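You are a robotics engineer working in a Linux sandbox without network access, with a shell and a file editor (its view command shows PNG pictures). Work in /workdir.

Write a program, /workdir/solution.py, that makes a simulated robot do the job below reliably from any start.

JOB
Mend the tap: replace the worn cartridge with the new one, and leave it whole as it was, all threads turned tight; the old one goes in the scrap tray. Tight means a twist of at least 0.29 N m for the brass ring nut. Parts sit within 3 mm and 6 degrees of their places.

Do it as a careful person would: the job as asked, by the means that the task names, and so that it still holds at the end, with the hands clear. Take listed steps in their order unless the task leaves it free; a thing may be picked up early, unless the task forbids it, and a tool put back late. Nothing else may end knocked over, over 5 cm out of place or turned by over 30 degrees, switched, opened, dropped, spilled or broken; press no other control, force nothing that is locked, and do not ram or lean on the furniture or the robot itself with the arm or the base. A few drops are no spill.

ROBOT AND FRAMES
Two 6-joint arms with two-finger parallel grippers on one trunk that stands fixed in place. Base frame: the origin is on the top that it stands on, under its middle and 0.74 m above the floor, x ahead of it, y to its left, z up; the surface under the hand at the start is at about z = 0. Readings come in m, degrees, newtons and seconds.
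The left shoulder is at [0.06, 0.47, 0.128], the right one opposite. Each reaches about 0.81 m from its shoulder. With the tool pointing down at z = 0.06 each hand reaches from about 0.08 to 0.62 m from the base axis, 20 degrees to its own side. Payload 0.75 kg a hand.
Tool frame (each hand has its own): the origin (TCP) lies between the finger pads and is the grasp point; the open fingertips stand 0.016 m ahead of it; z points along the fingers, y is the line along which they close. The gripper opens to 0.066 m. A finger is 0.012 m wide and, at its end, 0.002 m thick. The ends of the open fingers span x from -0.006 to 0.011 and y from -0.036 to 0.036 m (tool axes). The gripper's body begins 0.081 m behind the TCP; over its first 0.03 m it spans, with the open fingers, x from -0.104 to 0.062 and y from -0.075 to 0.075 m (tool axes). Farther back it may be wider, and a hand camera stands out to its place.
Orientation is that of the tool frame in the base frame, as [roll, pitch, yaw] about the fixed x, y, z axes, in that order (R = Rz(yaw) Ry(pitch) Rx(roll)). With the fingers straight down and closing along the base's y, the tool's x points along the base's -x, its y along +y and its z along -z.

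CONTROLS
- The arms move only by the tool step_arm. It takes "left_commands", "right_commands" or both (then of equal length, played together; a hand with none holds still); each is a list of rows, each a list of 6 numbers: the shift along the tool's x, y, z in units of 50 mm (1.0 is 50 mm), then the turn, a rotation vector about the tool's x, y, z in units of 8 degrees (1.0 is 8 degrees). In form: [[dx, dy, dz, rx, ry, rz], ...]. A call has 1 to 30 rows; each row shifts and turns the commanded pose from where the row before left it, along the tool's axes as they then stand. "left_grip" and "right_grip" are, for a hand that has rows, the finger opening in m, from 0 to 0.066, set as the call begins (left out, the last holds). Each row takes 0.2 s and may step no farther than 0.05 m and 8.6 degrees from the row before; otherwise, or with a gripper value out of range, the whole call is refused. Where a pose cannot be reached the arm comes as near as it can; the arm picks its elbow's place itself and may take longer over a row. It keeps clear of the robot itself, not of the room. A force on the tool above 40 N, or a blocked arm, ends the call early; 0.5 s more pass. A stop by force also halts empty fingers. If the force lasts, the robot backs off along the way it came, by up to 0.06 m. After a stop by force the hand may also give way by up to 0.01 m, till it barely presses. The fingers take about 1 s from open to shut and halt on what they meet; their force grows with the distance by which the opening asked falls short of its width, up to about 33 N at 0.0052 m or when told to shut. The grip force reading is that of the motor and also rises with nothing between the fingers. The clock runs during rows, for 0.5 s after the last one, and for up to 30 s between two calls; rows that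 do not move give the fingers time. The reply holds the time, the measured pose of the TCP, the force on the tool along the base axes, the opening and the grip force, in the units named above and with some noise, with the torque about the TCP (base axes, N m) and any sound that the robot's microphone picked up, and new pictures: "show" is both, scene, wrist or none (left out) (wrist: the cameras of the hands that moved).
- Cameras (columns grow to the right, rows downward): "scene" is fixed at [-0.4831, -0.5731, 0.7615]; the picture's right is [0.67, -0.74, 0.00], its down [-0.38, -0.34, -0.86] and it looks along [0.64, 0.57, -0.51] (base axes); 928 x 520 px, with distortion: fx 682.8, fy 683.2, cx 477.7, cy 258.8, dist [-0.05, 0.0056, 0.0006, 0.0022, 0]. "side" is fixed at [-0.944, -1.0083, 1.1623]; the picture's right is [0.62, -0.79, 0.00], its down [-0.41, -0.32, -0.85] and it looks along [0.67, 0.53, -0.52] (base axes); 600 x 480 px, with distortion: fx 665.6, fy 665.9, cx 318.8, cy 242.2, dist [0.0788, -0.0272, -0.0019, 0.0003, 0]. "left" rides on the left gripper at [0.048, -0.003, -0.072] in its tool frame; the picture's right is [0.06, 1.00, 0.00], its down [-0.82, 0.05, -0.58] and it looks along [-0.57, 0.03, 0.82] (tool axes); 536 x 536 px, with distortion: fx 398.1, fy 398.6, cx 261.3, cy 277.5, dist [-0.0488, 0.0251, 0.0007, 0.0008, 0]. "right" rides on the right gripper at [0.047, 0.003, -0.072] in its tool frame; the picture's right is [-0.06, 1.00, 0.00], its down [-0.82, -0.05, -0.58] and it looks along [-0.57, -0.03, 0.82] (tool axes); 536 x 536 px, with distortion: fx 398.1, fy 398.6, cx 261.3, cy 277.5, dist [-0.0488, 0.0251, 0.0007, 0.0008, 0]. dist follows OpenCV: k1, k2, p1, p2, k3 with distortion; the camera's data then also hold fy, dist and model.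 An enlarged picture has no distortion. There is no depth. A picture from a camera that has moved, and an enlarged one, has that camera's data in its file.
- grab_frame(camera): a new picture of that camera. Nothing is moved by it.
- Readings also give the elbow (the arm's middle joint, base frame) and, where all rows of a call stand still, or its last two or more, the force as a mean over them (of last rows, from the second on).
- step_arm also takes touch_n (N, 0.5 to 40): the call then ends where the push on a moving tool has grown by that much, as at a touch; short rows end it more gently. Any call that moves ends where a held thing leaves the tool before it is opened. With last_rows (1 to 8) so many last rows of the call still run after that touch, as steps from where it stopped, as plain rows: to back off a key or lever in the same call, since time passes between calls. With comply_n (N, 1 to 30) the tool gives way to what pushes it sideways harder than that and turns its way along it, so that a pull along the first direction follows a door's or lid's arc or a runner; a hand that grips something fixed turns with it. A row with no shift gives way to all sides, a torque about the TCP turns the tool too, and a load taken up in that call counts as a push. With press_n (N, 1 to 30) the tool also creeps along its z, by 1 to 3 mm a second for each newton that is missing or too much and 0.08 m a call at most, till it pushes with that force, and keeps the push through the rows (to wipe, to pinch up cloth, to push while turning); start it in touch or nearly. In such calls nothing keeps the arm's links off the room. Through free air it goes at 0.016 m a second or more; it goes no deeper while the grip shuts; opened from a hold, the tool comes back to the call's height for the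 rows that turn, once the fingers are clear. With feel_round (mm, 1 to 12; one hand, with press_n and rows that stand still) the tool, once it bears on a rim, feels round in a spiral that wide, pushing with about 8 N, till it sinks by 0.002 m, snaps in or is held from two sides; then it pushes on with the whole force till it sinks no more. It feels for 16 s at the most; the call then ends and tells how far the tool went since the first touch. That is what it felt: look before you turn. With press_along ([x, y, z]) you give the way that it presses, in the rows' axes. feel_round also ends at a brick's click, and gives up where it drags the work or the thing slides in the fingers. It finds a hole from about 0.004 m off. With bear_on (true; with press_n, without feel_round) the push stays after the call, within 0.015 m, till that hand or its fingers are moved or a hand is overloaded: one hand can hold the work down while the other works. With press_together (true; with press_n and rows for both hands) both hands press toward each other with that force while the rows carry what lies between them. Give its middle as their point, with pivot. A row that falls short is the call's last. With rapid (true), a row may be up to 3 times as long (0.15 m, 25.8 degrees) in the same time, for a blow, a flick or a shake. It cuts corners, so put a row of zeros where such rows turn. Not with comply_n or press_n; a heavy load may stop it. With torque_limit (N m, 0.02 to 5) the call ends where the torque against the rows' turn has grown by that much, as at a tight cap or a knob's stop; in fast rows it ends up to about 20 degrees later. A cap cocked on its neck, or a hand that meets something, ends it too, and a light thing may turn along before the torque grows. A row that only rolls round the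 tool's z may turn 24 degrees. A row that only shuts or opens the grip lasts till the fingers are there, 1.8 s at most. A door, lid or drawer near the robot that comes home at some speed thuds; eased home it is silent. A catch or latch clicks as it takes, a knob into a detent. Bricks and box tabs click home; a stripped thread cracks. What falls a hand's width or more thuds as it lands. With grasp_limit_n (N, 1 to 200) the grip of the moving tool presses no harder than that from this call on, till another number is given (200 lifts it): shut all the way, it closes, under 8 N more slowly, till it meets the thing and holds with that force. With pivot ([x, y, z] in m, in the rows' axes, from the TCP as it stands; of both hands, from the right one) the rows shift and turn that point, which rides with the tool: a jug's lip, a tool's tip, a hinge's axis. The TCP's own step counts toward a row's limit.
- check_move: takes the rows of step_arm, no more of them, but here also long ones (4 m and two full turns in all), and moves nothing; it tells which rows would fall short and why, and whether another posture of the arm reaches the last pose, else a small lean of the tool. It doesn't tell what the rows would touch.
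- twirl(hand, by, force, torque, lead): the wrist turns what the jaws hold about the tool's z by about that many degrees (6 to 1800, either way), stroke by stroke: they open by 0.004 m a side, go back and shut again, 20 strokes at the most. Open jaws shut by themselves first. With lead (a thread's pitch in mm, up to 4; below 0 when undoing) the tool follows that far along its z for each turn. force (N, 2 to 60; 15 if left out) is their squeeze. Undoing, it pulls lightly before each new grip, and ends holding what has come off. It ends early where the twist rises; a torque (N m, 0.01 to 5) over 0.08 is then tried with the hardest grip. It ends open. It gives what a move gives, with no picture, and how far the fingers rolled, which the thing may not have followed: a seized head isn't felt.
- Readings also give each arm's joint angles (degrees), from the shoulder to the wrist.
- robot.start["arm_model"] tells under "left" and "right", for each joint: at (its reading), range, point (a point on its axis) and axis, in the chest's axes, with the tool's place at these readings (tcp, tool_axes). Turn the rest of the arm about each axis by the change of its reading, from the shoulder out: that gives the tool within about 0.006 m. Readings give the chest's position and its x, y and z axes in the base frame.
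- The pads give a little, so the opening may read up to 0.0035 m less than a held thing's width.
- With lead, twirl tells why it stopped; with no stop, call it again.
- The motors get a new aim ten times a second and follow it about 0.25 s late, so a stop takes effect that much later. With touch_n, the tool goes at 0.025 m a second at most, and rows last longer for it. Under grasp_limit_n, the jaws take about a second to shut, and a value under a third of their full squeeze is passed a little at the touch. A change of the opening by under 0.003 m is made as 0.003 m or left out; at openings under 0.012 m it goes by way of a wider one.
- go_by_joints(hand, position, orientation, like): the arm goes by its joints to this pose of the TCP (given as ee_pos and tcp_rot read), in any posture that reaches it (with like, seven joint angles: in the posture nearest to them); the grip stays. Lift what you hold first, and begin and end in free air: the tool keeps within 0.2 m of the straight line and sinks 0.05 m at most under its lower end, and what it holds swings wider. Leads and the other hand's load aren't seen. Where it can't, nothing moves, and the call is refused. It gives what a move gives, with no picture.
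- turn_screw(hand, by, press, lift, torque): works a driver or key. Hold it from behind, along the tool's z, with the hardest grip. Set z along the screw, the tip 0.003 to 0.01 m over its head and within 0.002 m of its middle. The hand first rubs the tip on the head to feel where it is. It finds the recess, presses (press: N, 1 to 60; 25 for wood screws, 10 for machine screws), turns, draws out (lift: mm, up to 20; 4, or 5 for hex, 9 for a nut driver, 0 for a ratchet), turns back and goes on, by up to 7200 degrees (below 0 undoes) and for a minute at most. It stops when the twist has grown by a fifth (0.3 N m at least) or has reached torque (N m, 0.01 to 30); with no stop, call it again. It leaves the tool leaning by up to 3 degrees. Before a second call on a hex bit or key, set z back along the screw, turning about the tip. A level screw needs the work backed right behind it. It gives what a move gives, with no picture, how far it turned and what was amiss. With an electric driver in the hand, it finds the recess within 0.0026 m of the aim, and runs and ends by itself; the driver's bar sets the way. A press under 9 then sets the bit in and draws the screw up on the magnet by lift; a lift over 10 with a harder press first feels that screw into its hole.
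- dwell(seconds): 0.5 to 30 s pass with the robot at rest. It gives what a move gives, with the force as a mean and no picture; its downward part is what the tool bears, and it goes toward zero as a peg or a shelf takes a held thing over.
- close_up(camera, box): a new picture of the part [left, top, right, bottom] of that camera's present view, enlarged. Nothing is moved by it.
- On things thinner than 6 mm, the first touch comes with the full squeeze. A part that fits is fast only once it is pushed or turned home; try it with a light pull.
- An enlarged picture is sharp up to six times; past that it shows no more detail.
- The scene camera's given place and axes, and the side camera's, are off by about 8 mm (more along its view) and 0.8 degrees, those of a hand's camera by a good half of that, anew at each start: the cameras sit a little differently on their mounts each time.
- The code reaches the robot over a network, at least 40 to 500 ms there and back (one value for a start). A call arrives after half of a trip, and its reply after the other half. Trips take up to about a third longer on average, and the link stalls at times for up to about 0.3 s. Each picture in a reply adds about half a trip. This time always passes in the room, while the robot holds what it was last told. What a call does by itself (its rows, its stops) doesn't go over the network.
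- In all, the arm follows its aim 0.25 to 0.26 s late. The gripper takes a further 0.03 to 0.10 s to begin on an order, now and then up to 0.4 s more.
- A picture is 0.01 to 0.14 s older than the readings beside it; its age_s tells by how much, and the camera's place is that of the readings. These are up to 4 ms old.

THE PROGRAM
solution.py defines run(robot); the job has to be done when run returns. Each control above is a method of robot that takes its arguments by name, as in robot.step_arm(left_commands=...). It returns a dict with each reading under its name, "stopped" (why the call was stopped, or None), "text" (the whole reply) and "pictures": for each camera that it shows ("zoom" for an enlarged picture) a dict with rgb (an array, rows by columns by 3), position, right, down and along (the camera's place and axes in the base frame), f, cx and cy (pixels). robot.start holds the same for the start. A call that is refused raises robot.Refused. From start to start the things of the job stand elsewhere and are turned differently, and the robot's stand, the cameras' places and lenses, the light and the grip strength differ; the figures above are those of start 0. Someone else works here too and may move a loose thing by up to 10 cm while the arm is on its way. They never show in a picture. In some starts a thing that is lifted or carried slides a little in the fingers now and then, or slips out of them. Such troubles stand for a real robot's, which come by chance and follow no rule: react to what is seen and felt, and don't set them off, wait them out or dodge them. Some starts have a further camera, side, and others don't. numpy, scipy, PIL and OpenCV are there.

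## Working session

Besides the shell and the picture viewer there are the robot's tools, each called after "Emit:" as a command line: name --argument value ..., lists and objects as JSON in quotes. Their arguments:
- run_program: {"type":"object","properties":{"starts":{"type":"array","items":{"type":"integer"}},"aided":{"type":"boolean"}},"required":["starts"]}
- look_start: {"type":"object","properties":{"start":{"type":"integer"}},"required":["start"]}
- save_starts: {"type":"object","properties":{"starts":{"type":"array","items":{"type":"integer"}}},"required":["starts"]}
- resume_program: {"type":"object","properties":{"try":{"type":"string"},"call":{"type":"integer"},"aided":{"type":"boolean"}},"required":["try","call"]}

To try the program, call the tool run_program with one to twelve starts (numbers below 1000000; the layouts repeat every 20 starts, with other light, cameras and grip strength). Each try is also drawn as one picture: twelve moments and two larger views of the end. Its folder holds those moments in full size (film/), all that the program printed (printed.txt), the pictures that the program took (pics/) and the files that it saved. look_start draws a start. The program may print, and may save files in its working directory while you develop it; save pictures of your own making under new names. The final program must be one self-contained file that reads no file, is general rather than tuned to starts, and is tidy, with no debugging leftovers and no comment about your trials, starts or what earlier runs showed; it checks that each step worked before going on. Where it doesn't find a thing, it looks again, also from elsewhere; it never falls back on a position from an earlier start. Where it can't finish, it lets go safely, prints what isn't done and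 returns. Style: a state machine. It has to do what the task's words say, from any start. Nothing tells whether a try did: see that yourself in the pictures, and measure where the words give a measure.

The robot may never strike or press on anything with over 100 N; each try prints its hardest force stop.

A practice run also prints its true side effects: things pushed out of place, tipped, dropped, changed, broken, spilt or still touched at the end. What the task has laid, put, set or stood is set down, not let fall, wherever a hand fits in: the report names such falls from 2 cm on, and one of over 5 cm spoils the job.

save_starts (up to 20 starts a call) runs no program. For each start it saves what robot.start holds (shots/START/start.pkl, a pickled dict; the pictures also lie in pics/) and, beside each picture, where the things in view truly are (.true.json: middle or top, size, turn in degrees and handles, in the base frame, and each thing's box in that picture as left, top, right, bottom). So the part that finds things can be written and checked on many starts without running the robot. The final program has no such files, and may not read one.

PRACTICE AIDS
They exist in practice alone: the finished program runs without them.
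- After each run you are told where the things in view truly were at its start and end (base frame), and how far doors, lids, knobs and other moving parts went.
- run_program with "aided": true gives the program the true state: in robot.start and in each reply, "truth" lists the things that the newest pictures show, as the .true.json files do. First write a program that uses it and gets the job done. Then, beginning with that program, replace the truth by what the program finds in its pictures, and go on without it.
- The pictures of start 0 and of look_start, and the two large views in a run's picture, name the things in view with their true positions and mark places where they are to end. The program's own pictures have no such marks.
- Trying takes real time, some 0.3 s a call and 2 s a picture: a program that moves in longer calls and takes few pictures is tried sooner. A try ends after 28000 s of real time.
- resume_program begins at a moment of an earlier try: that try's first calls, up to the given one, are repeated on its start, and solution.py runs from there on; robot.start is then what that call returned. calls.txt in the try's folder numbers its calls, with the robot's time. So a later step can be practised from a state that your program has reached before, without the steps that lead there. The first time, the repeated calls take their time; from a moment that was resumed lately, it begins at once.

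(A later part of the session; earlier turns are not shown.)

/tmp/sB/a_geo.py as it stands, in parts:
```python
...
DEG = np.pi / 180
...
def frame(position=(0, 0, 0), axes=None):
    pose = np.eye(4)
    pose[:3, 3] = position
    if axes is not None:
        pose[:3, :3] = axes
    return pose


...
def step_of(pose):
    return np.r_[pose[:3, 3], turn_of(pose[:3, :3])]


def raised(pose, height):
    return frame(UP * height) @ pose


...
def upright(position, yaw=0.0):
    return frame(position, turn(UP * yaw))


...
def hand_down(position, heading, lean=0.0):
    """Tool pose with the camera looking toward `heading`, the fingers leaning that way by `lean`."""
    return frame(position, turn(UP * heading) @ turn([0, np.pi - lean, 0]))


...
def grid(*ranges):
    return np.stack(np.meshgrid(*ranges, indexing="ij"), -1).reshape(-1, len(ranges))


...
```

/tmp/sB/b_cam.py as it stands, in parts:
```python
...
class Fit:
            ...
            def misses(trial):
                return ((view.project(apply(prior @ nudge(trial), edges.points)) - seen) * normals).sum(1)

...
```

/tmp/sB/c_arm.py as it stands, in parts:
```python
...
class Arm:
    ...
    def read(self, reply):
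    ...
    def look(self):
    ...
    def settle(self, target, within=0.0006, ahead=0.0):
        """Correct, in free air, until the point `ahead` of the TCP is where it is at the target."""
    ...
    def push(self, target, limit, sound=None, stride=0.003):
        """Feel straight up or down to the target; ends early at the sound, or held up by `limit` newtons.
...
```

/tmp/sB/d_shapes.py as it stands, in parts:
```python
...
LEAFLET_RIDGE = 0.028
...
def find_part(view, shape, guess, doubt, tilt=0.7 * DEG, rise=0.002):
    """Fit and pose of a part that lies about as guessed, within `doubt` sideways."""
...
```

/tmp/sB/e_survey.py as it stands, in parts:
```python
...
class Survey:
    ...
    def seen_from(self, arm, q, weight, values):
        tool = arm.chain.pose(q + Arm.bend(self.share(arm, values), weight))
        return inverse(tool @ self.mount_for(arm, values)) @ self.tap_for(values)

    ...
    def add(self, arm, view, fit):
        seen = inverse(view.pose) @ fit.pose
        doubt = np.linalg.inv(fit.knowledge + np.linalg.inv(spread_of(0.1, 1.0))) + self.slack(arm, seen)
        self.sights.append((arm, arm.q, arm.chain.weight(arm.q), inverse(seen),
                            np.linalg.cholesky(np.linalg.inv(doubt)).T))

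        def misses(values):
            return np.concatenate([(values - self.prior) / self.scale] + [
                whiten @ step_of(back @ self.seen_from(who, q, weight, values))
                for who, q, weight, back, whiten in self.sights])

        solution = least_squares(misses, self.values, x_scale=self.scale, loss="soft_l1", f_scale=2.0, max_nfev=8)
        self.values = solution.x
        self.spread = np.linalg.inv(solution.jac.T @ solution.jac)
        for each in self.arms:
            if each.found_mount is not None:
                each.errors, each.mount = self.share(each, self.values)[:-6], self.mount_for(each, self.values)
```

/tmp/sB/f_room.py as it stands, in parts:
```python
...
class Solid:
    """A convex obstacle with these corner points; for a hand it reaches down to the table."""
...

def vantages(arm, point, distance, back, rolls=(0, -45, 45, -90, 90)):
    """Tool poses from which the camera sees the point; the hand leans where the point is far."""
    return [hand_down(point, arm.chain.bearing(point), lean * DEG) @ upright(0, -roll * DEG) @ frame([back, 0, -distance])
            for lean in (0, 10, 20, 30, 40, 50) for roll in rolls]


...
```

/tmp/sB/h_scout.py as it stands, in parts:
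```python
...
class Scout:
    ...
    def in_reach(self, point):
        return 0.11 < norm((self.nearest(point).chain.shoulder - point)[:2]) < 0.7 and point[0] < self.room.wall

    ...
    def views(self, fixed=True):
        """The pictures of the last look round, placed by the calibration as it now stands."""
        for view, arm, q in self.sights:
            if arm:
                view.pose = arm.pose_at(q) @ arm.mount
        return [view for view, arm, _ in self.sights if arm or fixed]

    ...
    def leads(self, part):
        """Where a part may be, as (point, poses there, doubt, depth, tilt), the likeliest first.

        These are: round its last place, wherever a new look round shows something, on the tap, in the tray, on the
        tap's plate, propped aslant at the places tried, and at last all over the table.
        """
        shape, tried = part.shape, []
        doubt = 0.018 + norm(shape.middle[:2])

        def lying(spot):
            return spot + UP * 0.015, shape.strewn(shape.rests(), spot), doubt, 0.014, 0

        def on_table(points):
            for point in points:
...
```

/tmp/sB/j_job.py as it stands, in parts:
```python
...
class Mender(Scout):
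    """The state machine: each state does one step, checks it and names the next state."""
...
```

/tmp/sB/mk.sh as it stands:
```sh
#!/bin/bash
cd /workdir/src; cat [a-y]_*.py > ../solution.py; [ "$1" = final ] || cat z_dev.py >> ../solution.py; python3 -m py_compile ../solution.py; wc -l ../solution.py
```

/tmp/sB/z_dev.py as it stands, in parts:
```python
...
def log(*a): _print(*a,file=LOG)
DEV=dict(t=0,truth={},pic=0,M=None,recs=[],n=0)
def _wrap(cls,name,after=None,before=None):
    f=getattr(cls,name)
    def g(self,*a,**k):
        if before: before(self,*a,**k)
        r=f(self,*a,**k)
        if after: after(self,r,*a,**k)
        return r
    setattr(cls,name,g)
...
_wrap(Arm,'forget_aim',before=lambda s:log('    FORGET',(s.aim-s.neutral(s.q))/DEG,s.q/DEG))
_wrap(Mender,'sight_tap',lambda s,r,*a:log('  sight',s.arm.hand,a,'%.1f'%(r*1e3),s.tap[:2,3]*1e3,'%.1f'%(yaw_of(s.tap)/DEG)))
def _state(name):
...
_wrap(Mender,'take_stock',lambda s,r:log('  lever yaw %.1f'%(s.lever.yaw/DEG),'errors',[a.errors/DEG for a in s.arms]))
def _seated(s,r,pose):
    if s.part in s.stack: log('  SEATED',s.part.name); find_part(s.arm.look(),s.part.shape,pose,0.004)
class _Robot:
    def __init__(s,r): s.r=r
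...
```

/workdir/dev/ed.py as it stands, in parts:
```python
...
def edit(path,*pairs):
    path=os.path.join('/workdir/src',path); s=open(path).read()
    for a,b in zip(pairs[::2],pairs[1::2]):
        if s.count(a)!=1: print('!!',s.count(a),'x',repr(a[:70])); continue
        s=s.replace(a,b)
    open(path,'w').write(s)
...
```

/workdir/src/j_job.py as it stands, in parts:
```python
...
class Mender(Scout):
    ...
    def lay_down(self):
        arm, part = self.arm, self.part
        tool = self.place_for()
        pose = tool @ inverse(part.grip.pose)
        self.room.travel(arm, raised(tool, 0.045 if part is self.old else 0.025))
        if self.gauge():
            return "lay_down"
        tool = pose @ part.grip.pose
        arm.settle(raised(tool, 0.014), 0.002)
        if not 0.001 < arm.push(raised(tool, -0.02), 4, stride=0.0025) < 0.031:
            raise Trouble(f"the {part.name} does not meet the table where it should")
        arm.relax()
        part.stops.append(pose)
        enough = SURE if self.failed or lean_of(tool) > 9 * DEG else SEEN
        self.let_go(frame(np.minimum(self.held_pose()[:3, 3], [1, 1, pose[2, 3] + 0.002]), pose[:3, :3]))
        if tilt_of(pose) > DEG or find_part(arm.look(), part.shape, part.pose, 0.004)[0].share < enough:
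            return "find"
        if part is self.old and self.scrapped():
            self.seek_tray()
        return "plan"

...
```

```bash
cd /workdir; rm -rf /tmp/sC /tmp/sD; cp -r /tmp/sB /tmp/sC; cp src/b_cam.py /tmp/sC/; cp -r /tmp/sB /tmp/sD; python3 - <<'E'
p='/tmp/sD/e_survey.py'; s=open(p).read()
old=s[s.index('        def misses(values):'):s.index('        self.values = solution.x')]
new='''        def misses(values):
            sights = np.concatenate([whiten @ step_of(back @ self.seen_from(who, q, weight, values))
                                     for who, q, weight, back, whiten in self.sights])
            return np.r_[(values - self.prior) / self.scale, sights / (1 + (sights / 3) ** 2) ** 0.25]

        solution = least_squares(misses, self.values, x_scale=self.scale, max_nfev=8)
'''
open(p,'w').write(s.replace(old,new))
E
export OMP_NUM_THREADS=1 OPENBLAS_NUM_THREADS=1
L=$(cd runs; ls -d 029_start* 028_start* 024_start* 026_start*)
time (SRC=/tmp/sC python3 dev/tcal.py $L > /tmp/c1.txt &
SRC=/tmp/sD python3 dev/tcal.py $L > /tmp/c2.txt; wait); cat /tmp/c1.txt /tmp/c2.txt | sort -s -k1,1 | sed 's/array//g'
```

```text
024_start20 L 0.98/0.85 R 0.88 0.84 0.87 0.88 0.82 0.85 0.92 | Rerr [-1.4  1.9  1.1  0.1 -0.3  1.2] | {}
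024_start20 L 0.97/0.85 R 0.88 0.85 0.86 0.88 0.82 0.88 0.92 | Rerr [-1.3  1.8  1.2  0.1 -0.3  1.1] | {}
024_start21 L 0.96/0.88 R 0.96 0.89 1.00 0.99 0.85 0.85 0.81 | Rerr [ 1.9 -3.5  0.8 -0.1  0.6 -0.1] | {'r': ([-0.7,  1. ,  2.2])}
024_start21 L 0.96/0.88 R 0.96 0.89 0.88 0.99 0.86 0.91 0.81 | Rerr [ 1.9 -3.6  0.9 -0.   0.6 -0.1] | {'r': ([-0.4,  1.2,  2. ])}
024_start22 L 0.98/0.94 R 0.98 1.00 0.98 0.97 0.87 0.92 0.96 | Rerr [-0.6 -0.  -0.7  0.1  0.2  0.9] | {}
024_start22 L 0.98/0.94 R 0.98 0.93 0.98 0.96 0.86 0.91 0.96 | Rerr [-0.2 -0.8 -0.3  0.1  0.3  0.4] | {}
024_start28 L 0.98/0.91 R 0.95 0.95 0.94 0.96 0.86 0.96 0.99 | Rerr [-1.5  2.7 -2.2  0.1 -0.5 -0.1] | {}
024_start28 L 0.98/0.91 R 0.95 0.96 0.91 0.96 0.85 0.96 0.99 | Rerr [-1.4  2.5 -2.1  0.1 -0.5 -0.1] | {}
024_start30 L 0.98/0.94 R 0.89 0.99 0.84 0.78 0.79 0.85 0.93 | Rerr [ 1.4 -1.8 -2.1 -0.1 -0.   1. ] | {}
024_start30 L 0.98/0.95 R 0.89 0.99 0.88 0.78 0.84 0.93 0.93 | Rerr [ 1.4 -1.9 -2.1 -0.1  0.   0.9] | {}
024_start31 L 0.97/0.90 R 0.94 0.91 0.93 0.99 0.88 0.96 0.93 | Rerr [-0.6  1.1  1.1  0.1 -0.3  0.8] | {}
024_start31 L 0.97/0.90 R 0.94 0.91 0.93 0.98 0.88 0.96 0.93 | Rerr [-0.5  0.9  1.2  0.1 -0.3  0.7] | {}
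024_start34 L 0.98/0.94 R 1.00 0.97 0.94 0.91 0.97 1.00 0.99 | Rerr [ 0.8 -1.  -1.  -0.   0.1  0.2] | {'r': ([0.7, 1.9, 0.8]), 'l': ([-0.6,  0.9,  0.1])}
024_start34 L 0.98/0.94 R 1.00 0.94 0.94 0.91 0.95 1.00 0.99 | Rerr [ 0.9 -1.1 -1.  -0.   0.1  0.2] | {'r': ([0.8, 2.2, 0.5]), 'l': ([-0.6,  0.9,  0.1])}
026_start10 L 0.95/0.86 R 0.97 1.00 0.86 0.74 0.84 0.84 0.86 | Rerr [ 0.9 -1.5 -1.9 -0.  -0.   1.3] | {'r': ([0.6, 2.5, 0.1])}
026_start10 L 0.95/0.86 R 0.97 1.00 0.89 0.74 0.90 0.98 0.86 | Rerr [ 1.  -1.7 -1.9 -0.1  0.   1.2] | {'r': ([0.6, 2.6, 0.2])}
026_start11 L 0.98/0.92 R 0.94 0.91 0.91 0.90 0.90 0.98 0.86 | Rerr [-0.3  0.3  1.1  0.  -0.   0.6] | {'r': ([1.4, 1. , 0.4]), 'l': ([-1.2, -0.6, -0.6])}
026_start11 L 0.98/0.92 R 0.94 0.90 0.91 0.91 0.91 0.96 0.92 | Rerr [-0.1  0.2  1.2  0.  -0.1  0.7] | {'r': ([0.9, 1.3, 0.4]), 'l': ([-1.3, -0.6, -0.5])}
026_start15 L 0.96/0.91 R 0.92 0.95 0.86 0.96 0.91 0.97 0.88 | Rerr [-1.2  0.   0.1  0.1  0.2  0.1] | {'l': ([-0.8,  0.3, -0.9])}
026_start15 L 0.96/0.89 R 0.93 0.94 0.86 0.96 0.91 0.97 0.88 | Rerr [-1.2  0.1  0.1  0.1  0.2  0.1] | {'l': ([-0.7,  0.2, -0.9])}
026_start16 L 0.96/0.81 R 0.89 0.99 0.90 0.76 0.84 0.89 0.91 | Rerr [ 1.  -0.4  0.1 -0.  -0.1  1. ] | {'r': ([-0.6,  1.9, -0.9])}
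026_start16 L 0.96/0.81 R 0.91 0.99 0.93 0.76 0.90 0.95 0.91 | Rerr [ 0.9 -0.4  0.3 -0.  -0.1  1.1] | {'r': ([-0.2,  2. , -0.4])}
026_start4 L 0.96/0.92 R 0.92 0.95 0.93 0.99 0.90 0.94 0.87 | Rerr [-0.2 -1.2  1.8  0.   0.4 -0. ] | {'r': ([0.9, 1.6, 0.2]), 'l': ([ 0.3,  1.4, -0.5])}
026_start4 L 0.96/0.92 R 0.92 0.91 0.94 1.00 0.89 0.93 0.87 | Rerr [-0.1 -1.3  1.9  0.   0.4 -0. ] | {'r': ([0.9, 1.6, 0.2]), 'l': ([ 0.3,  1.3, -0.5])}
026_start6 L 0.98/0.92 R 0.94 0.91 0.93 0.95 0.92 0.99 0.91 | Rerr [ 0.9 -0.9  2.5 -0.   0.2  0.2] | {'r': ([-1. ,  2.7,  0.1]), 'l': ([-1.2,  0.8, -1.7])}
026_start6 L 0.98/0.92 R 0.94 0.90 0.92 0.93 0.90 0.98 0.91 | Rerr [ 0.5 -0.2  2.   0.   0.1  0.1] | {'r': ([-1.3,  2.1, -0.3]), 'l': ([-1.3,  0.9, -1.6])}
026_start8 L 0.99/0.94 R 1.00 0.96 0.99 0.96 0.89 0.99 0.98 0.94 0.93 0.97 0.99 1.00 | Rerr [ 0.1 -0.2 -1.7  0.   0.   0.2] | {'l': ([-0.1,  0.5,  1.2]), 'r': ([ 0.3, -0.9, -0.5])}
026_start8 L 0.99/0.94 R 1.00 0.97 0.99 0.96 0.89 0.99 0.98 0.94 0.94 0.96 0.99 1.00 | Rerr [ 0.1 -0.2 -1.7  0.   0.   0.2] | {'l': ([-0.1,  0.6,  1.2]), 'r': ([ 0.2, -0.9, -0.4])}
028_start10 L 0.96/0.88 R 0.97 0.98 0.86 0.74 0.82 0.86 0.92 | Rerr [ 0.7 -1.1 -2.  -0.  -0.   1.3] | {'r': ([ 0.7,  2.3, -0.1])}
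028_start10 L 0.97/0.88 R 0.98 0.96 0.88 0.74 0.88 0.95 0.92 | Rerr [ 0.8 -1.3 -2.  -0.  -0.   1.3] | {'r': ([ 0.7,  2.3, -0.1])}
028_start16 L 0.96/0.82 R 0.88 0.98 0.86 0.79 0.84 0.88 0.97 | Rerr [ 1.1 -0.5  0.1 -0.  -0.1  1.1] | {'r': ([-0.1,  1.8, -0.4]), 'l': ([ 0.1,  0.6, -0.1])}
028_start16 L 0.96/0.82 R 0.91 0.99 0.92 0.80 0.89 0.93 0.97 | Rerr [ 1.2 -0.7  0.2 -0.  -0.   1. ] | {'r': ([-0.1,  1.8, -0.4]), 'l': ([ 0.1,  0.6, -0.1])}
028_start17 L 0.97/0.93 R 0.89 0.96 0.79 0.96 0.83 0.85 0.89 | Rerr [-0.9  0.2  0.1  0.   0.   0.9] | {'r': ([ 2.2,  1.3, -1.2]), 'l': ([ 0.8,  0.7, -0.4])}
028_start17 L 0.97/0.92 R 0.89 0.87 0.82 0.96 0.82 0.84 0.88 | Rerr [-1.2  0.2  0.2  0.1  0.   0.7] | {'r': ([ 2.8,  1. , -1.2]), 'l': ([ 0.7,  0.6, -0.4])}
028_start18 L 0.96/0.89 R 1.00 1.00 0.99 0.96 0.94 0.96 1.00 | Rerr [-0.8  1.   0.1  0.1 -0.1  1. ] | {'r': ([0.3, 0.8, 0.3]), 'l': ([-0.2, -0.2, -1.2])}
028_start18 L 0.96/0.90 R 1.00 0.97 0.99 0.96 0.94 0.96 1.00 | Rerr [-0.7  0.8  0.1  0.1 -0.1  1. ] | {'r': ([0.4, 0.9, 0.3]), 'l': ([-0.2, -0.1, -1. ])}
028_start19 L 0.98/0.94 R 0.99 0.88 0.91 0.99 0.92 0.99 0.88 | Rerr [-0.2 -1.1 -0.   0.   0.4  0. ] | {'r': ([0.5, 1.5, 0.5]), 'l': ([-0.1, -0.1, -0.3])}
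028_start19 L 0.98/0.94 R 0.99 0.88 0.91 0.99 0.92 0.97 0.88 | Rerr [-0.2 -1.1  0.   0.   0.4  0. ] | {'r': ([0.5, 1.5, 0.5]), 'l': ([-0.1, -0.1, -0.3])}
028_start23 L 0.97/0.92 R 0.98 1.00 0.99 0.84 0.86 0.90 0.95 | Rerr [-0.4  0.9 -1.3  0.1 -0.3  1.8] | {'r': ([-0.4,  1.6,  0.9]), 'l': ([-0.4,  1.2, -0.9])}
028_start23 L 0.97/0.92 R 0.98 0.89 0.98 0.91 0.85 0.92 0.96 | Rerr [-0.4  0.3 -1.2  0.1 -0.2  1.1] | {'r': ([-0.1,  1.8,  0.5]), 'l': ([-0.6,  1.3, -0.9])}
028_start25 L 0.96/0.89 R 0.95 0.88 0.92 0.98 0.91 0.95 0.91 | Rerr [-1.   1.   1.2  0.1 -0.3  0.5] | {'l': ([-1.4, -2.7, -0.4])}
028_start25 L 0.96/0.91 R 0.95 0.88 0.90 0.97 0.91 0.93 0.91 | Rerr [-0.8  0.9  1.2  0.1 -0.3  0.4] | {'l': ([-1.1, -2. , -0.1])}
029_start10 L 0.96/0.88 R 1.00 0.99 0.88 0.73 0.86 0.85 0.88 | Rerr [ 0.7 -1.6 -2.  -0.   0.1  1.1] | {'r': ([1.6, 2.8, 0.5]), 'l': ([ 0.3, -0.8,  0.6])}
029_start10 L 0.96/0.88 R 1.00 0.99 0.84 0.73 0.89 0.93 0.91 | Rerr [ 1.  -1.7 -2.1 -0.1  0.1  1.1] | {'r': ([1.6, 2.5, 0.3]), 'l': ([ 0.2, -0.9,  0.7])}
029_start24 L 0.95/0.87 R 0.95 0.92 0.87 1.00 0.93 0.93 0.86 | Rerr [-0.3  0.   1.6  0.   0.2 -0.3] | {'r': ([1.3, 2.2, 0.4]), 'l': ([-1.6,  0.8, -1.3])}
029_start24 L 0.95/0.87 R 0.94 0.90 0.87 1.00 0.92 0.93 0.88 | Rerr [-0.1 -0.3  1.7  0.   0.2 -0.3] | {'r': ([1.1, 2.3, 0.4]), 'l': ([-1.5,  0.7, -1.1])}
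029_start26 L 0.96/0.85 R 0.89 0.84 0.90 0.89 0.86 0.92 0.87 | Rerr [ 0.6 -0.3  2.2  0.   0.1  0.5] | {'r': ([0.7, 2.7, 0.4]), 'l': ([-1.1,  0.8, -2. ])}
029_start26 L 0.96/0.84 R 0.89 0.81 0.89 0.93 0.80 0.95 0.75 | Rerr [ 0.9 -0.4  2.3 -0.   0.   0.5] | {'r': ([-0.3,  2.8,  0.2]), 'l': ([-1. ,  0.8, -2. ])}
029_start27 L 0.99/0.93 R 0.93 0.83 0.90 0.88 0.89 0.95 0.83 | Rerr [ 1.2 -1.1  0.7 -0.   0.2  0.6] | {'r': ([ 0.3,  2.3, -0.4]), 'l': ([-1.3,  0.4,  0.2])}
029_start27 L 0.99/0.93 R 0.93 0.85 0.91 0.91 0.93 0.97 0.88 | Rerr [ 1.8 -0.7  1.2 -0.1 -0.2  1.5] | {'r': ([-0. ,  3.4,  0.2]), 'l': ([-1.8,  0.5,  0.5])}
029_start30 L 0.99/0.95 R 0.92 1.00 0.83 0.76 0.80 0.81 0.92 | Rerr [ 1.2 -2.  -1.9 -0.1  0.1  1.1] | {'r': ([1. , 2.3, 0.1])}
029_start30 L 0.99/0.95 R 0.92 1.00 0.87 0.78 0.86 0.94 0.92 | Rerr [ 1.2 -2.2 -1.8 -0.1  0.1  1.1] | {'r': ([ 1. ,  2.5, -0.1])}
029_start36 L 0.98/0.92 R 0.80 0.99 0.83 0.72 0.81 0.88 0.90 | Rerr [ 1.7 -0.9  0.  -0.1 -0.   0.8] | {'r': ([-0.3,  1.4, -1.1])}
029_start36 L 0.98/0.92 R 0.84 0.99 0.86 0.70 0.85 0.93 0.89 | Rerr [ 1.5 -1.1 -0.1 -0.1  0.1  0.6] | {'r': ([-0.5,  1.2, -1. ])}
029_start37 L 0.97/0.92 R 0.85 1.00 0.88 0.92 0.84 0.90 0.90 | Rerr [-0.9 -0.7  0.2  0.1  0.3  0.4] | {'r': ([ 1.5,  1.2, -1.7]), 'l': ([ 0.4, -0.4, -1.3])}
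029_start37 L 0.97/0.92 R 0.86 0.89 0.87 0.91 0.83 0.91 0.90 | Rerr [-0.5 -1.4  0.7  0.   0.3  0.5] | {'r': ([ 1.9,  1.7, -1.7]), 'l': ([ 0.3, -0.5, -1.3])}
real	5m27.875s
user	10m12.996s
sys	0m0.895s
```

```bash
cd /workdir; cp /tmp/sC/j_job.py src/j_job.py; cat dev/ed.py; awk 'length>120 {print FILENAME": "FNR": "$0}' src/[a-y]_*.py; python3 -m pyflakes src/a_geo.py 2>&1 | head -3; cat dev/sum.sh
```

```text
import os
def edit(path,*pairs):
    path=os.path.join('/workdir/src',path); s=open(path).read()
    for a,b in zip(pairs[::2],pairs[1::2]):
        if s.count(a)!=1: print('!!',s.count(a),'x',repr(a[:70])); continue
        s=s.replace(a,b)
    open(path,'w').write(s)
def swap(path,start,end,new):
    path=os.path.join('/workdir/src',path); s=open(path).read(); a=s.index(start); b=s.index(end,a+1) if end else len(s)
    open(path,'w').write(s[:a]+new+s[b:])
src/b_cam.py: 278:             self.support = 5 * (len(np.unique(seen[borne] // 5, axis=0)) - len(np.unique(seen[~borne] // 5, axis=0)) / 2)
src/c_arm.py: 280:         """Turn the last joint alone, anticlockwise from above, by `pace` a row; says whether a torque limit ended it."""
src/f_room.py: 46:     return [hand_down(point, arm.chain.bearing(point), lean * DEG) @ upright(0, -roll * DEG) @ frame([back, 0, -distance])
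src/f_room.py: 73:         corners = np.r_[grid((-depth, depth), (-width, width), (0,)), grid((LEAFLET_RIDGE,), (-width, width), (height,))]
src/h_scout.py: 103:         points = [point * [1, 1, 0] for view in self.views(fixed)[::-1] for point in spots(view) if self.in_reach(point)]
python3.13: No module named pyflakes
#!/bin/bash
# sum.sh first-run-number : one line of troubles per run
for d in /workdir/runs/*; do n=$(basename $d); [ "${n%%_*}" -ge "$1" ] || continue
echo "$n: $(grep -c '^== ' $d/log.txt) states, last: $(grep '^== ' $d/log.txt | tail -1)"; grep -E "^TROUBLE|Error|thud|crack|left the tool|slipp" $d/log.txt | cut -c1-${2:-170} | sed 's/^/      /'; done
```

```bash
cd /workdir; PYTHONPATH=/workdir/dev python3 - <<'E'
from ed import *
edit('b_cam.py','''            self.support = 5 * (len(np.unique(seen[borne] // 5, axis=0)) - len(np.unique(seen[~borne] // 5, axis=0)) / 2)
''','''            shown, missing = (5 * len(np.unique(seen[which] // 5, axis=0)) for which in (borne, ~borne))
            self.support = shown - missing / 2
''')
edit('c_arm.py','''"""Turn the last joint alone, anticlockwise from above, by `pace` a row; says whether a torque limit ended it."""''',
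'''"""Turn the last joint, anticlockwise from above, by `pace` a row; says whether a torque limit ended it."""''')
edit('f_room.py','''def vantages(arm, point, distance, back, rolls=(0, -45, 45, -90, 90)):
    """Tool poses from which the camera sees the point; the hand leans where the point is far."""
    return [hand_down(point, arm.chain.bearing(point), lean * DEG) @ upright(0, -roll * DEG) @ frame([back, 0, -distance])
''','''def vantages(arm, point, distance, back, rolls):
    """Tool poses from which the camera sees the point; the hand leans where the point is far."""
    bearing = arm.chain.bearing(point)
    return [hand_down(point, bearing, lean * DEG) @ upright(0, -roll * DEG) @ frame([back, 0, -distance])
''','''        corners = np.r_[grid((-depth, depth), (-width, width), (0,)), grid((LEAFLET_RIDGE,), (-width, width), (height,))]
        self.solids["leaflet"] = [Solid(pose, corners, 0.012)]
''','''        foot, ridge = grid((-depth, depth), (-width, width), (0,)), grid((LEAFLET_RIDGE,), (-width, width), (height,))
        self.solids["leaflet"] = [Solid(pose, np.r_[foot, ridge], 0.012)]
''')
edit('h_scout.py','''        points = [point * [1, 1, 0] for view in self.views(fixed)[::-1] for point in spots(view) if self.in_reach(point)]
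''','''        points = [point * [1, 1, 0] for view in self.views(fixed)[::-1] for point in spots(view)
                  if self.in_reach(point)]
''','''        These are: round its last place, wherever a new look round shows something, on the tap, in the tray, on the
        tap's plate, propped aslant at the places tried, and at last all over the table.
''','''        These are: at and round its last place, wherever a new look round shows something, on the tap, in the tray,
        on the tap's plate, propped aslant at the places tried, and at last all over the table.
''')
edit('j_job.py','''        arm.settle(raised(tool, 0.014), 0.002)
        if not 0.001 < arm.push(raised(tool, -0.02), 4, stride=0.0025) < 0.031:
''','''        arm.settle(raised(tool, 0.017), 0.002)
        if not 0.001 < arm.push(raised(tool, -0.02), 4, stride=0.0025) < 0.033:
''')
edit('z_dev.py','''def _seated(s,r,pose):
    if s.part in s.stack: log('  SEATED',s.part.name); find_part(s.arm.look(),s.part.shape,pose,0.004)
''','','''_wrap(Mender,'sight_tap',''','''def _sq(f):
    def g(s,*a):
        DEV['quiet']=True
        try: return f(s,*a)
        finally: DEV['quiet']=False
    return g
Mender.sight_tap=_sq(Mender.sight_tap)
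_wrap(Survey,'add',lambda s,r,a,v,f:log('    share %.2f'%f.share))
_wrap(Mender,'sight_tap',''')
E
grep -n "vantages" src/*.py; sed -n '/def sight_tap/,/def take_stock/p' src/j_job.py; src/mk.sh; python3 dev/smoke.py
```

```text
src/f_room.py:44:def vantages(arm, point, distance, back, rolls):
src/h_scout.py:50:        tools = vantages(arm, point, distance, back, rolls)
    def sight_tap(self, roll, distance, back):
        """Add one sight of the tap; returns how far its top was from where it was expected."""
        self.place_tap()
        view = self.look_at(self.tap[:3, 3] + UP * 0.1, distance, back, rolls=(roll,))
        if view is None or self.arm.found_mount is None:
            return np.inf
        top, doubt = apply(self.tap, UP * BUTTON_TOP), self.survey.doubt(self.arm)
        starts = [self.tap] + [tap_under(view, button, yaw_of(self.tap) + span(24 * DEG, 6 * DEG), 8 * DEG)[1]
                               for button in view.buttons() if norm(button - top) < 0.07]
        swings = frame(top) @ nudges(roll=span(3 * DEG, 3 * DEG), pitch=span(3 * DEG, 3 * DEG)) @ frame(-top)
        fit = max((Fit(view, tap_outline, self.tap, 4 * doubt, swing @ start, reaches=(8, 5, 3, 2))
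                   for start in starts for swing in swings), key=lambda fit: fit.share)
        if fit.share < 0.6:
            return np.inf
        self.survey.add(self.arm, view, fit)
        return norm((apply(fit.pose, UP * BUTTON_TOP) - top)[:2])

    def take_stock(self):
2421 ../solution.py
```

Emit:
run_program --starts '[30,36,29,32,33,35,38]' --aided true

```text
start 30: the program ran to its end; ended at 1400 s after 764 calls; force stops 0; side effects: none; picture: runs/030_start30/film.png
truly, at the start (base frame, m): new cartridge middle [0.101, -0.023, 0.038], turned 1.0 degrees; chrome dome middle [0.07, 0.15, 0.12], turned -90.0 degrees; tap lever middle [0.033, 0.15, 0.157], turned -90.0 degrees; red index button middle [0.07, 0.15, 0.168], turned -90.0 degrees; scrap tray top [0.119, -0.186, 0.004], turned -54.0 degrees; tap leaflet middle [0.29, 0.335, 0.133], turned -101.0 degrees
truly, at the end (base frame, m): new cartridge middle [0.07, 0.15, 0.12], turned -39.0 degrees; chrome dome middle [0.07, 0.15, 0.12], turned -152.0 degrees; tap lever middle [0.033, 0.15, 0.157], turned -91.0 degrees; red index button middle [0.07, 0.15, 0.168], turned -88.0 degrees; worn cartridge middle [0.116, -0.188, 0.042], turned 15.0 degrees; scrap tray top [0.119, -0.186, 0.004], turned -54.0 degrees; tap leaflet middle [0.29, 0.335, 0.133], turned -101.0 degrees
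The tap is mended and the worn cartridge is in the scrap tray.

start 36: the program ran to its end; ended at 1201 s after 699 calls; force stops 0; side effects: none; picture: runs/030_start36/film.png
truly, at the start (base frame, m): new cartridge middle [0.088, 0.007, 0.038], turned 142.0 degrees; chrome dome middle [0.07, 0.15, 0.12], turned -90.0 degrees; tap lever middle [0.033, 0.15, 0.157], turned -90.0 degrees; red index button middle [0.07, 0.15, 0.168], turned -90.0 degrees; scrap tray top [0.12, -0.144, 0.004], turned -83.0 degrees; tap leaflet middle [0.311, 0.277, 0.133], turned -80.0 degrees
truly, at the end (base frame, m): new cartridge middle [0.07, 0.15, 0.12], turned 59.0 degrees; chrome dome middle [0.07, 0.15, 0.12], turned -91.0 degrees; tap lever middle [0.033, 0.151, 0.157], turned -91.0 degrees; red index button middle [0.07, 0.15, 0.168], turned -88.0 degrees; worn cartridge middle [0.12, -0.145, 0.042], turned -105.0 degrees; scrap tray top [0.12, -0.144, 0.004], turned -83.0 degrees; tap leaflet middle [0.311, 0.277, 0.133], turned -80.0 degrees
The tap is mended and the worn cartridge is in the scrap tray.

start 29: the program ran to its end; ended at 1236 s after 782 calls; force stops 0; side effects: none; picture: runs/030_start29/film.png
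truly, at the start (base frame, m): new cartridge middle [0.291, 0.032, 0.038], turned -125.0 degrees; chrome dome middle [0.27, 0.15, 0.12], turned -90.0 degrees; tap lever middle [0.233, 0.15, 0.157], turned -90.0 degrees; red index button middle [0.27, 0.15, 0.168], turned -90.0 degrees; scrap tray top [0.124, -0.134, 0.004], turned -78.0 degrees; tap leaflet middle [0.453, 0.411, 0.133], turned -89.0 degrees
truly, at the end (base frame, m): new cartridge middle [0.27, 0.15, 0.12], turned -111.0 degrees; chrome dome middle [0.27, 0.15, 0.12], turned -92.0 degrees; tap lever middle [0.233, 0.151, 0.157], turned -91.0 degrees; red index button middle [0.27, 0.15, 0.168], turned 49.0 degrees; worn cartridge middle [0.123, -0.133, 0.042], turned -103.0 degrees; scrap tray top [0.124, -0.134, 0.004], turned -78.0 degrees; tap leaflet middle [0.453, 0.411, 0.133], turned -89.0 degrees
pick_up: the fingers do not have the button
The tap is mended and the worn cartridge is in the scrap tray.

start 32: the program ran to its end; ended at 1629 s after 855 calls; force stops 0; side effects: none; picture: runs/030_start32/film.png
truly, at the start (base frame, m): new cartridge middle [0.398, 0.043, 0.038], turned -171.0 degrees; chrome dome middle [0.27, 0.15, 0.12], turned -90.0 degrees; tap lever middle [0.233, 0.15, 0.157], turned -90.0 degrees; red index button middle [0.27, 0.15, 0.168], turned -90.0 degrees; scrap tray top [0.12, -0.144, 0.004], turned -63.0 degrees; tap leaflet middle [0.534, 0.315, 0.133], turned -85.0 degrees
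truly, at the end (base frame, m): new cartridge middle [0.27, 0.15, 0.12], turned 177.0 degrees; chrome dome middle [0.27, 0.15, 0.12], turned -92.0 degrees; tap lever middle [0.233, 0.15, 0.157], turned -91.0 degrees; red index button middle [0.27, 0.15, 0.168], turned 48.0 degrees; worn cartridge middle [0.12, -0.144, 0.042], turned -104.0 degrees; scrap tray top [0.12, -0.144, 0.004], turned -63.0 degrees; tap leaflet middle [0.534, 0.315, 0.133], turned -85.0 degrees
lay_down: the left arm was stopped: stopped in row 8 (left hand): the held thing left the tool; the commanded pose is now the measured one
The tap is mended and the worn cartridge is in the scrap tray.

start 33: the program ran to its end; ended at 1375 s after 796 calls; force stops 0; side effects: none; picture: runs/030_start33/film.png
truly, at the start (base frame, m): new cartridge middle [0.3, -0.07, 0.038], turned -101.0 degrees; chrome dome middle [0.27, 0.05, 0.12], turned -90.0 degrees; tap lever middle [0.233, 0.05, 0.157], turned -90.0 degrees; red index button middle [0.27, 0.05, 0.168], turned -90.0 degrees; scrap tray top [0.16, -0.138, 0.004], turned -111.0 degrees; scrap tray middle [0.16, -0.138, 0.015], turned -111.0 degrees; tap leaflet middle [0.542, 0.185, 0.133], turned -94.0 degrees
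truly, at the end (base frame, m): new cartridge middle [0.27, 0.05, 0.12], turned 128.0 degrees; chrome dome middle [0.27, 0.05, 0.12], turned -90.0 degrees; tap lever middle [0.233, 0.051, 0.157], turned -91.0 degrees; red index button middle [0.27, 0.05, 0.168], turned -94.0 degrees; worn cartridge middle [0.158, -0.141, 0.042], turned 30.0 degrees; scrap tray top [0.16, -0.138, 0.004], turned -111.0 degrees
The tap is mended and the worn cartridge is in the scrap tray.

start 35: the program ran to its end; ended at 1606 s after 837 calls; force stops 0; side effects: none; picture: runs/030_start35/film.png
truly, at the start (base frame, m): new cartridge middle [0.453, 0.035, 0.038], turned 141.0 degrees; chrome dome middle [0.32, 0.1, 0.12], turned -90.0 degrees; tap lever middle [0.283, 0.1, 0.157], turned -90.0 degrees; red index button middle [0.32, 0.1, 0.168], turned -90.0 degrees; scrap tray top [0.307, -0.134, 0.004], turned -70.0 degrees; scrap tray middle [0.307, -0.134, 0.015], turned -70.0 degrees; tap leaflet middle [0.454, 0.386, 0.133], turned -74.0 degrees
truly, at the end (base frame, m): new cartridge middle [0.32, 0.1, 0.12], turned -55.0 degrees; chrome dome middle [0.32, 0.1, 0.12], turned -96.0 degrees; tap lever middle [0.283, 0.1, 0.157], turned -91.0 degrees; red index button middle [0.32, 0.1, 0.168], turned -90.0 degrees; scrap tray top [0.307, -0.134, 0.004], turned -70.0 degrees; tap leaflet middle [0.454, 0.386, 0.133], turned -74.0 degrees
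The tap is mended and the worn cartridge is in the scrap tray.

start 38: the program ran to its end; ended at 1257 s after 726 calls; force stops 0; side effects: none; picture: runs/030_start38/film.png
truly, at the start (base frame, m): new cartridge middle [0.133, -0.033, 0.038], turned 149.0 degrees; chrome dome middle [0.22, 0.05, 0.12], turned -90.0 degrees; tap lever middle [0.183, 0.05, 0.157], turned -90.0 degrees; red index button middle [0.22, 0.05, 0.168], turned -90.0 degrees; scrap tray top [0.183, -0.265, 0.004], turned -82.0 degrees; scrap tray middle [0.183, -0.265, 0.015], turned -82.0 degrees; tap leaflet middle [0.526, 0.266, 0.133], turned -102.0 degrees
truly, at the end (base frame, m): new cartridge middle [0.22, 0.05, 0.12], turned 171.0 degrees; chrome dome middle [0.22, 0.05, 0.12], turned -90.0 degrees; tap lever middle [0.183, 0.05, 0.157], turned -90.0 degrees; red index button middle [0.22, 0.05, 0.168], turned -90.0 degrees; worn cartridge middle [0.182, -0.261, 0.042], turned 46.0 degrees; scrap tray top [0.183, -0.265, 0.004], turned -82.0 degrees; tap leaflet middle [0.526, 0.266, 0.133], turned -102.0 degrees; scrap tray middle [0.183, -0.265, 0.015], turned -82.0 degrees
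The tap is mended and the worn cartridge is in the scrap tray.
```

```bash
cd /workdir; dev/sum.sh 30; grep -B22 -A14 TROUBLE runs/030_start29/log.txt | cut -c1-200; grep -E "^== |WAY|PLACE|MADE|SLID" runs/030_start35/log.txt | cut -c1-170 | sed -n 1,200p | grep -v "^== \(inspect\|plan\)" | head -90
```

```text
030_start29: 42 states, last: == finish  t1231 cpu41
      TROUBLE pick_up: the fingers do not have the button t1148
      TROUBLE The tap is mended and the worn cartridge is in the scrap tray. t1236
030_start30: 39 states, last: == finish  t1394 cpu37
      TROUBLE The tap is mended and the worn cartridge is in the scrap tray. t1400
030_start32: 47 states, last: == finish  t1623 cpu48
          ! t196 stopped in row 8 (left hand): the held thing left the tool; the commanded pose is now the measured one ['heard: thud', 'stopped in row 8 (left hand): the held 
      TROUBLE lay_down: the left arm was stopped: stopped in row 8 (left hand): the held thing left the tool; the commanded pose is now the measured one t196
      TROUBLE The tap is mended and the worn cartridge is in the scrap tray. t1629
030_start33: 41 states, last: == finish  t1369 cpu41
      TROUBLE The tap is mended and the worn cartridge is in the scrap tray. t1375
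030_start35: 41 states, last: == finish  t1600 cpu39
      TROUBLE The tap is mended and the worn cartridge is in the scrap tray. t1606
030_start36: 40 states, last: == finish  t1195 cpu37
      TROUBLE The tap is mended and the worn cartridge is in the scrap tray. t1201
030_start38: 39 states, last: == finish  t1250 cpu36
      TROUBLE The tap is mended and the worn cartridge is in the scrap tray. t1257
      step [  2.    0.2 163.3] tilt[-0.2 -0.1] hd179 load 6.8 F 13.9 w47.3
      step [  2.    0.1 163.3] tilt[-0.2 -0.1] hd179 load 9.3 F 16.4 w47.3
      step [  2.    0.1 163.2] tilt[-0.2 -0.1] hd179 load 11.8 F 19.1 w47.3
      step [  2.    0.2 163.2] tilt[-0.2 -0.1] hd179 load 14.3 F 18.2 w47.3
    ! t1123 None ['heard: snap']
      step [  1.9   0.3 162. ] tilt[-0.3  0.1] hd179 load 16.6 F 22.5 w47.3
    push to 158.0 (18, 'snap', 0.002) left 4.1 [  1.9   0.3 162. ] tilt[-0.3  0.1] hd179 F 22.5 held [  0.4   0.4 139.1] tilt[0. 0.] hd-1
      step [  1.8   0.1 161.9] tilt[-0.4  0.1] hd179 load 0.0 F -0.9 w47.3
      step [  1.8   0.1 161.9] tilt[-0.4  0.1] hd179 load 0.0 F -2.8 w47.3
    grip 66 -> 65.9 0.0
== inspect lever t1130 cpu35
    part#82 0.85 d [ 0.4  0.4 -0.4] [ 0.   0.  -0.1] at [  0.4   0.4 139.6] tilt[0. 0.] hd-1 tilt 0 [([0.233, 0.151, 0.157], 0.14, -91.0, 0)]
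== pick_up button t1130 cpu35
  WAY left grip 0 lean 0 (x-0.00 y-0.00) from tilt 0 cpu35
    travel left [-59.5 109.1  74.8] tilt[ 0.1 -0.1] hd91 t1140
    part#83 0.96 d [-0.4 -0.4  1.2] [ 0.   0.  -0.4] at [-56.1 111.7   2.2] tilt[0. 0.] hd-90 tilt 0 [([0.212, 0.261, 0.008], 0.0, 60.0, 0)]
    settle [-56.5 111.7  52.8] tilt[ 0.1 -0.3] hd90 miss [-0.4 -0.   0.1]
    part#84 0.99 d [ 0.3  0.1 -0.4] [-0.  -0.   0.2] at [-55.8 111.8   1.8] tilt[0. 0.] hd-89 tilt 0 [([0.212, 0.261, 0.008], 0.0, 60.0, 0)]
    settle [-56.5 111.7  52.8] tilt[ 0.1 -0.3] hd90 miss [-0.7 -0.2  0.5]
    settle [-55.4 111.9  46.8] tilt[ 0.1 -0.2] hd91 miss [ 0.4  0.1 -0.5]
    settle [-55.5 111.9  27.7] tilt[-0.  -0.1] hd91 miss [0.3 0.1 0.4]
    grip 0 -> 0.0 20.9
TROUBLE pick_up: the fingers do not have the button t1148
== recover button t1148 cpu35
    grip 22 -> 22.1 0.1
== find button t1153 cpu35
    travel left [-105.8  104.   166.2] tilt[-0.1  0.1] hd3 t1157
    travel left [-90.2 149.4 166.5] tilt[ 0.1 -0.1] hd-52 t1160
    travel left [-44.2 165.7 163.5] tilt[-0.1  0.2] hd-107 t1163
  MADE OUT [85, 86, 87] 84 0.06 [230.9 235.4  27.7] tilt 90 cpu 3 [([0.188, 0.321, 0.008], 0)]
    travel left [-79.9 142.3 240.3] tilt[-0.1 -0.3] hd-52 t1170
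    strays#88 [array([196.2, 319. ])]
    travel left [-131.4  157.   164. ] tilt[0.1 0.2] hd8 t1173
    travel left [-78.1 225.2 168.1] tilt[ 0.6 -0.3] hd-102 t1178
  MADE OUT [89, 90] 84 0.95 [195.7 318.9   9.3] tilt 0 cpu 2 [([0.188, 0.321, 0.008], 0)]
== pick_up button t1178 cpu40
  WAY left grip 0 lean 0 (x-0.00 y+0.00) from tilt 0 cpu40
--
== put_on button t1201 cpu41
    travel left [ 16.3   4.8 202.8] tilt[ 0.1 -0.3] hd-60 t1206
    held#94 1.00  d [-0.5 -0.1  0.9] [-0. -0. -0.] tilt 0 [([0.286, 0.155, 0.185], 0.177, 50.0, 0)]
    settle [  0.7  -0.1 200.3] tilt[ 0.1 -0. ] hd-60 miss [0.3 0.4 0.3]
      step [  0.2  -0.1 196.8] tilt[-0.1 -0.2] hd-60 load 0.0 F 2.7 w20.4
      step [  0.4   0.1 193.4] tilt[-0.1 -0.1] hd-60 load 0.0 F 2.7 w20.4
      step [  0.4  -0.3 190.9] tilt[-0.  -0.2] hd-60 load 0.0 F 2.6 w20.4
      step [  0.7  -0.7 189.5] tilt[-0.  -0.2] hd-60 load 0.0 F 2.7 w20.4
      step [  0.9  -0.7 188. ] tilt[-0.  -0.2] hd-60 load 0.0 F 2.6 w20.4
      step [  0.9  -0.7 186.8] tilt[-0.  -0.2] hd-60 load 0.0 F 7.6 w20.4
    ! t1224 None ['heard: snap']
      step [  0.9  -0.4 185.9] tilt[ 0.1 -0.2] hd-60 load 2.5 F 10.8 w20.4
      step [  0.9  -0.3 186. ] tilt[ 0.2 -0.4] hd-60 load 5.0 F 14.6 w20.4
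    push to 181.1 (7,) left 4.9 [  0.9  -0.3 186. ] tilt[ 0.2 -0.4] hd-60 F 14.6 held [  0.6   0.  159.9] tilt[-0.2  0.4] hd120
    push to 181.1 (18, 'snap', 0.002) left 4.9 [  0.9  -0.3 186. ] tilt[ 0.2 -0.4] hd-60 F 14.6 held [  0.6   0.  159.9] tilt[-0.2  0.4] hd120
      step [  0.8  -0.4 186. ] tilt[ 0.1 -0.4] hd-60 load 0.0 F -4.2 w20.4
      step [  0.8  -0.4 186. ] tilt[ 0.1 -0.4] hd-60 load 0.0 F -4.8 w20.4
    grip 42 -> 42.4 0.1
== inspect button t1231 cpu41
    part#95 0.59 d [ 1.1 -2.8 -0.8] [0.  0.  0.3] at [  1.2  -2.8 159.2] tilt[0. 0.] hd0 tilt 0 [([0.27, 0.15, 0.168], 0.16, 49.0, 0)]
== finish  t1231 cpu41
    travel left [  4.4 325.3 335.2] tilt[0.6 0.2] hd1 t1236
TROUBLE The tap is mended and the worn cartridge is in the scrap tray. t1236
== look_round  t0 cpu0
== find_tap  t43 cpu1
== calibrate  t48 cpu2
== take_stock  t144 cpu12
  MADE OUT [30, 31, 32] 46 0.82 [449.   32.2  37. ] tilt 0 cpu 1 [([0.453, 0.035, 0.038], 0)]
== take_off button t181 cpu20
== lay_down button t206 cpu20
  PLACE left [248.3 219.9  26.8] lean 0 (x-0.00 y+0.00) tilt 0 cpu20
== take_off lever t232 cpu21
== lay_down lever t261 cpu21
  PLACE left [156.5 244.8  23.2] lean 0 (x+0.00 y-0.00) tilt 0 cpu21
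== take_off dome t288 cpu22
== lay_down dome t314 cpu22
  PLACE left [240.2 291.4  33.5] lean 0 (x-0.00 y-0.00) tilt 0 cpu22
== take_off white ring t337 cpu23
== lay_down white ring t362 cpu23
  PLACE left [311.9 239.7  17.2] lean 1 (x+0.02 y-0.00) tilt 0 cpu23
== unscrew ring nut t389 cpu24
== lay_down ring nut t529 cpu25
  PLACE left [ 69.7 189.9  19.3] lean 0 (x-0.01 y-0.00) tilt 0 cpu25
== take_off worn cartridge t556 cpu25
    held#50 0.71 SLID d [-2.9  0.   0.8] [ 0.1 -2.3  0.3] tilt 2 [([0.319, 0.099, 0.162], 0.123, -90.0, 2)]
== lay_down worn cartridge t600 cpu26
  PLACE left [169.6   0.7  56.9] lean 2 (x+0.04 y+0.00) tilt 0 cpu26
== pick_up worn cartridge t628 cpu26
  WAY right grip 0 lean 0 (x-0.00 y+0.00) from tilt 0 cpu26
== lay_down worn cartridge t658 cpu27
  PLACE right [ 302.7 -139.3   60.8] lean 1 (x+0.01 y-0.00) tilt 0 cpu27
== pick_up new cartridge t693 cpu28
  WAY left grip 3 lean 6 (x+0.10 y+0.00) from tilt 0 cpu29
== lay_down new cartridge t729 cpu30
  PLACE left [287.6 347.8  32.4] lean 6 (x+0.11 y-0.00) tilt 0 cpu30
== pick_up new cartridge t763 cpu31
  WAY left grip 0 lean 0 (x-0.00 y-0.00) from tilt 0 cpu31
== put_on new cartridge t785 cpu31
== press_home new cartridge t873 cpu32
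== pick_up ring nut t927 cpu32
  WAY left grip 0 lean 0 (x-0.00 y-0.00) from tilt 0 cpu32
== put_on ring nut t948 cpu33
== screw_on ring nut t1016 cpu33
== tighten ring nut t1171 cpu34
== pick_up white ring t1213 cpu34
  WAY left grip 0 lean 0 (x-0.00 y-0.00) from tilt 0 cpu34
== put_on white ring t1233 cpu34
== pick_up dome t1292 cpu35
  WAY left grip 0 lean 0 (x-0.00 y-0.00) from tilt 0 cpu35
== put_on dome t1311 cpu35
== pick_up lever t1420 cpu36
  WAY left grip 0 lean 0 (x-0.00 y-0.00) from tilt 0 cpu36
== put_on lever t1440 cpu37
== pick_up button t1534 cpu38
  WAY left grip 0 lean 0 (x-0.00 y-0.00) from tilt 0 cpu38
== put_on button t1563 cpu38
== finish  t1600 cpu39
```

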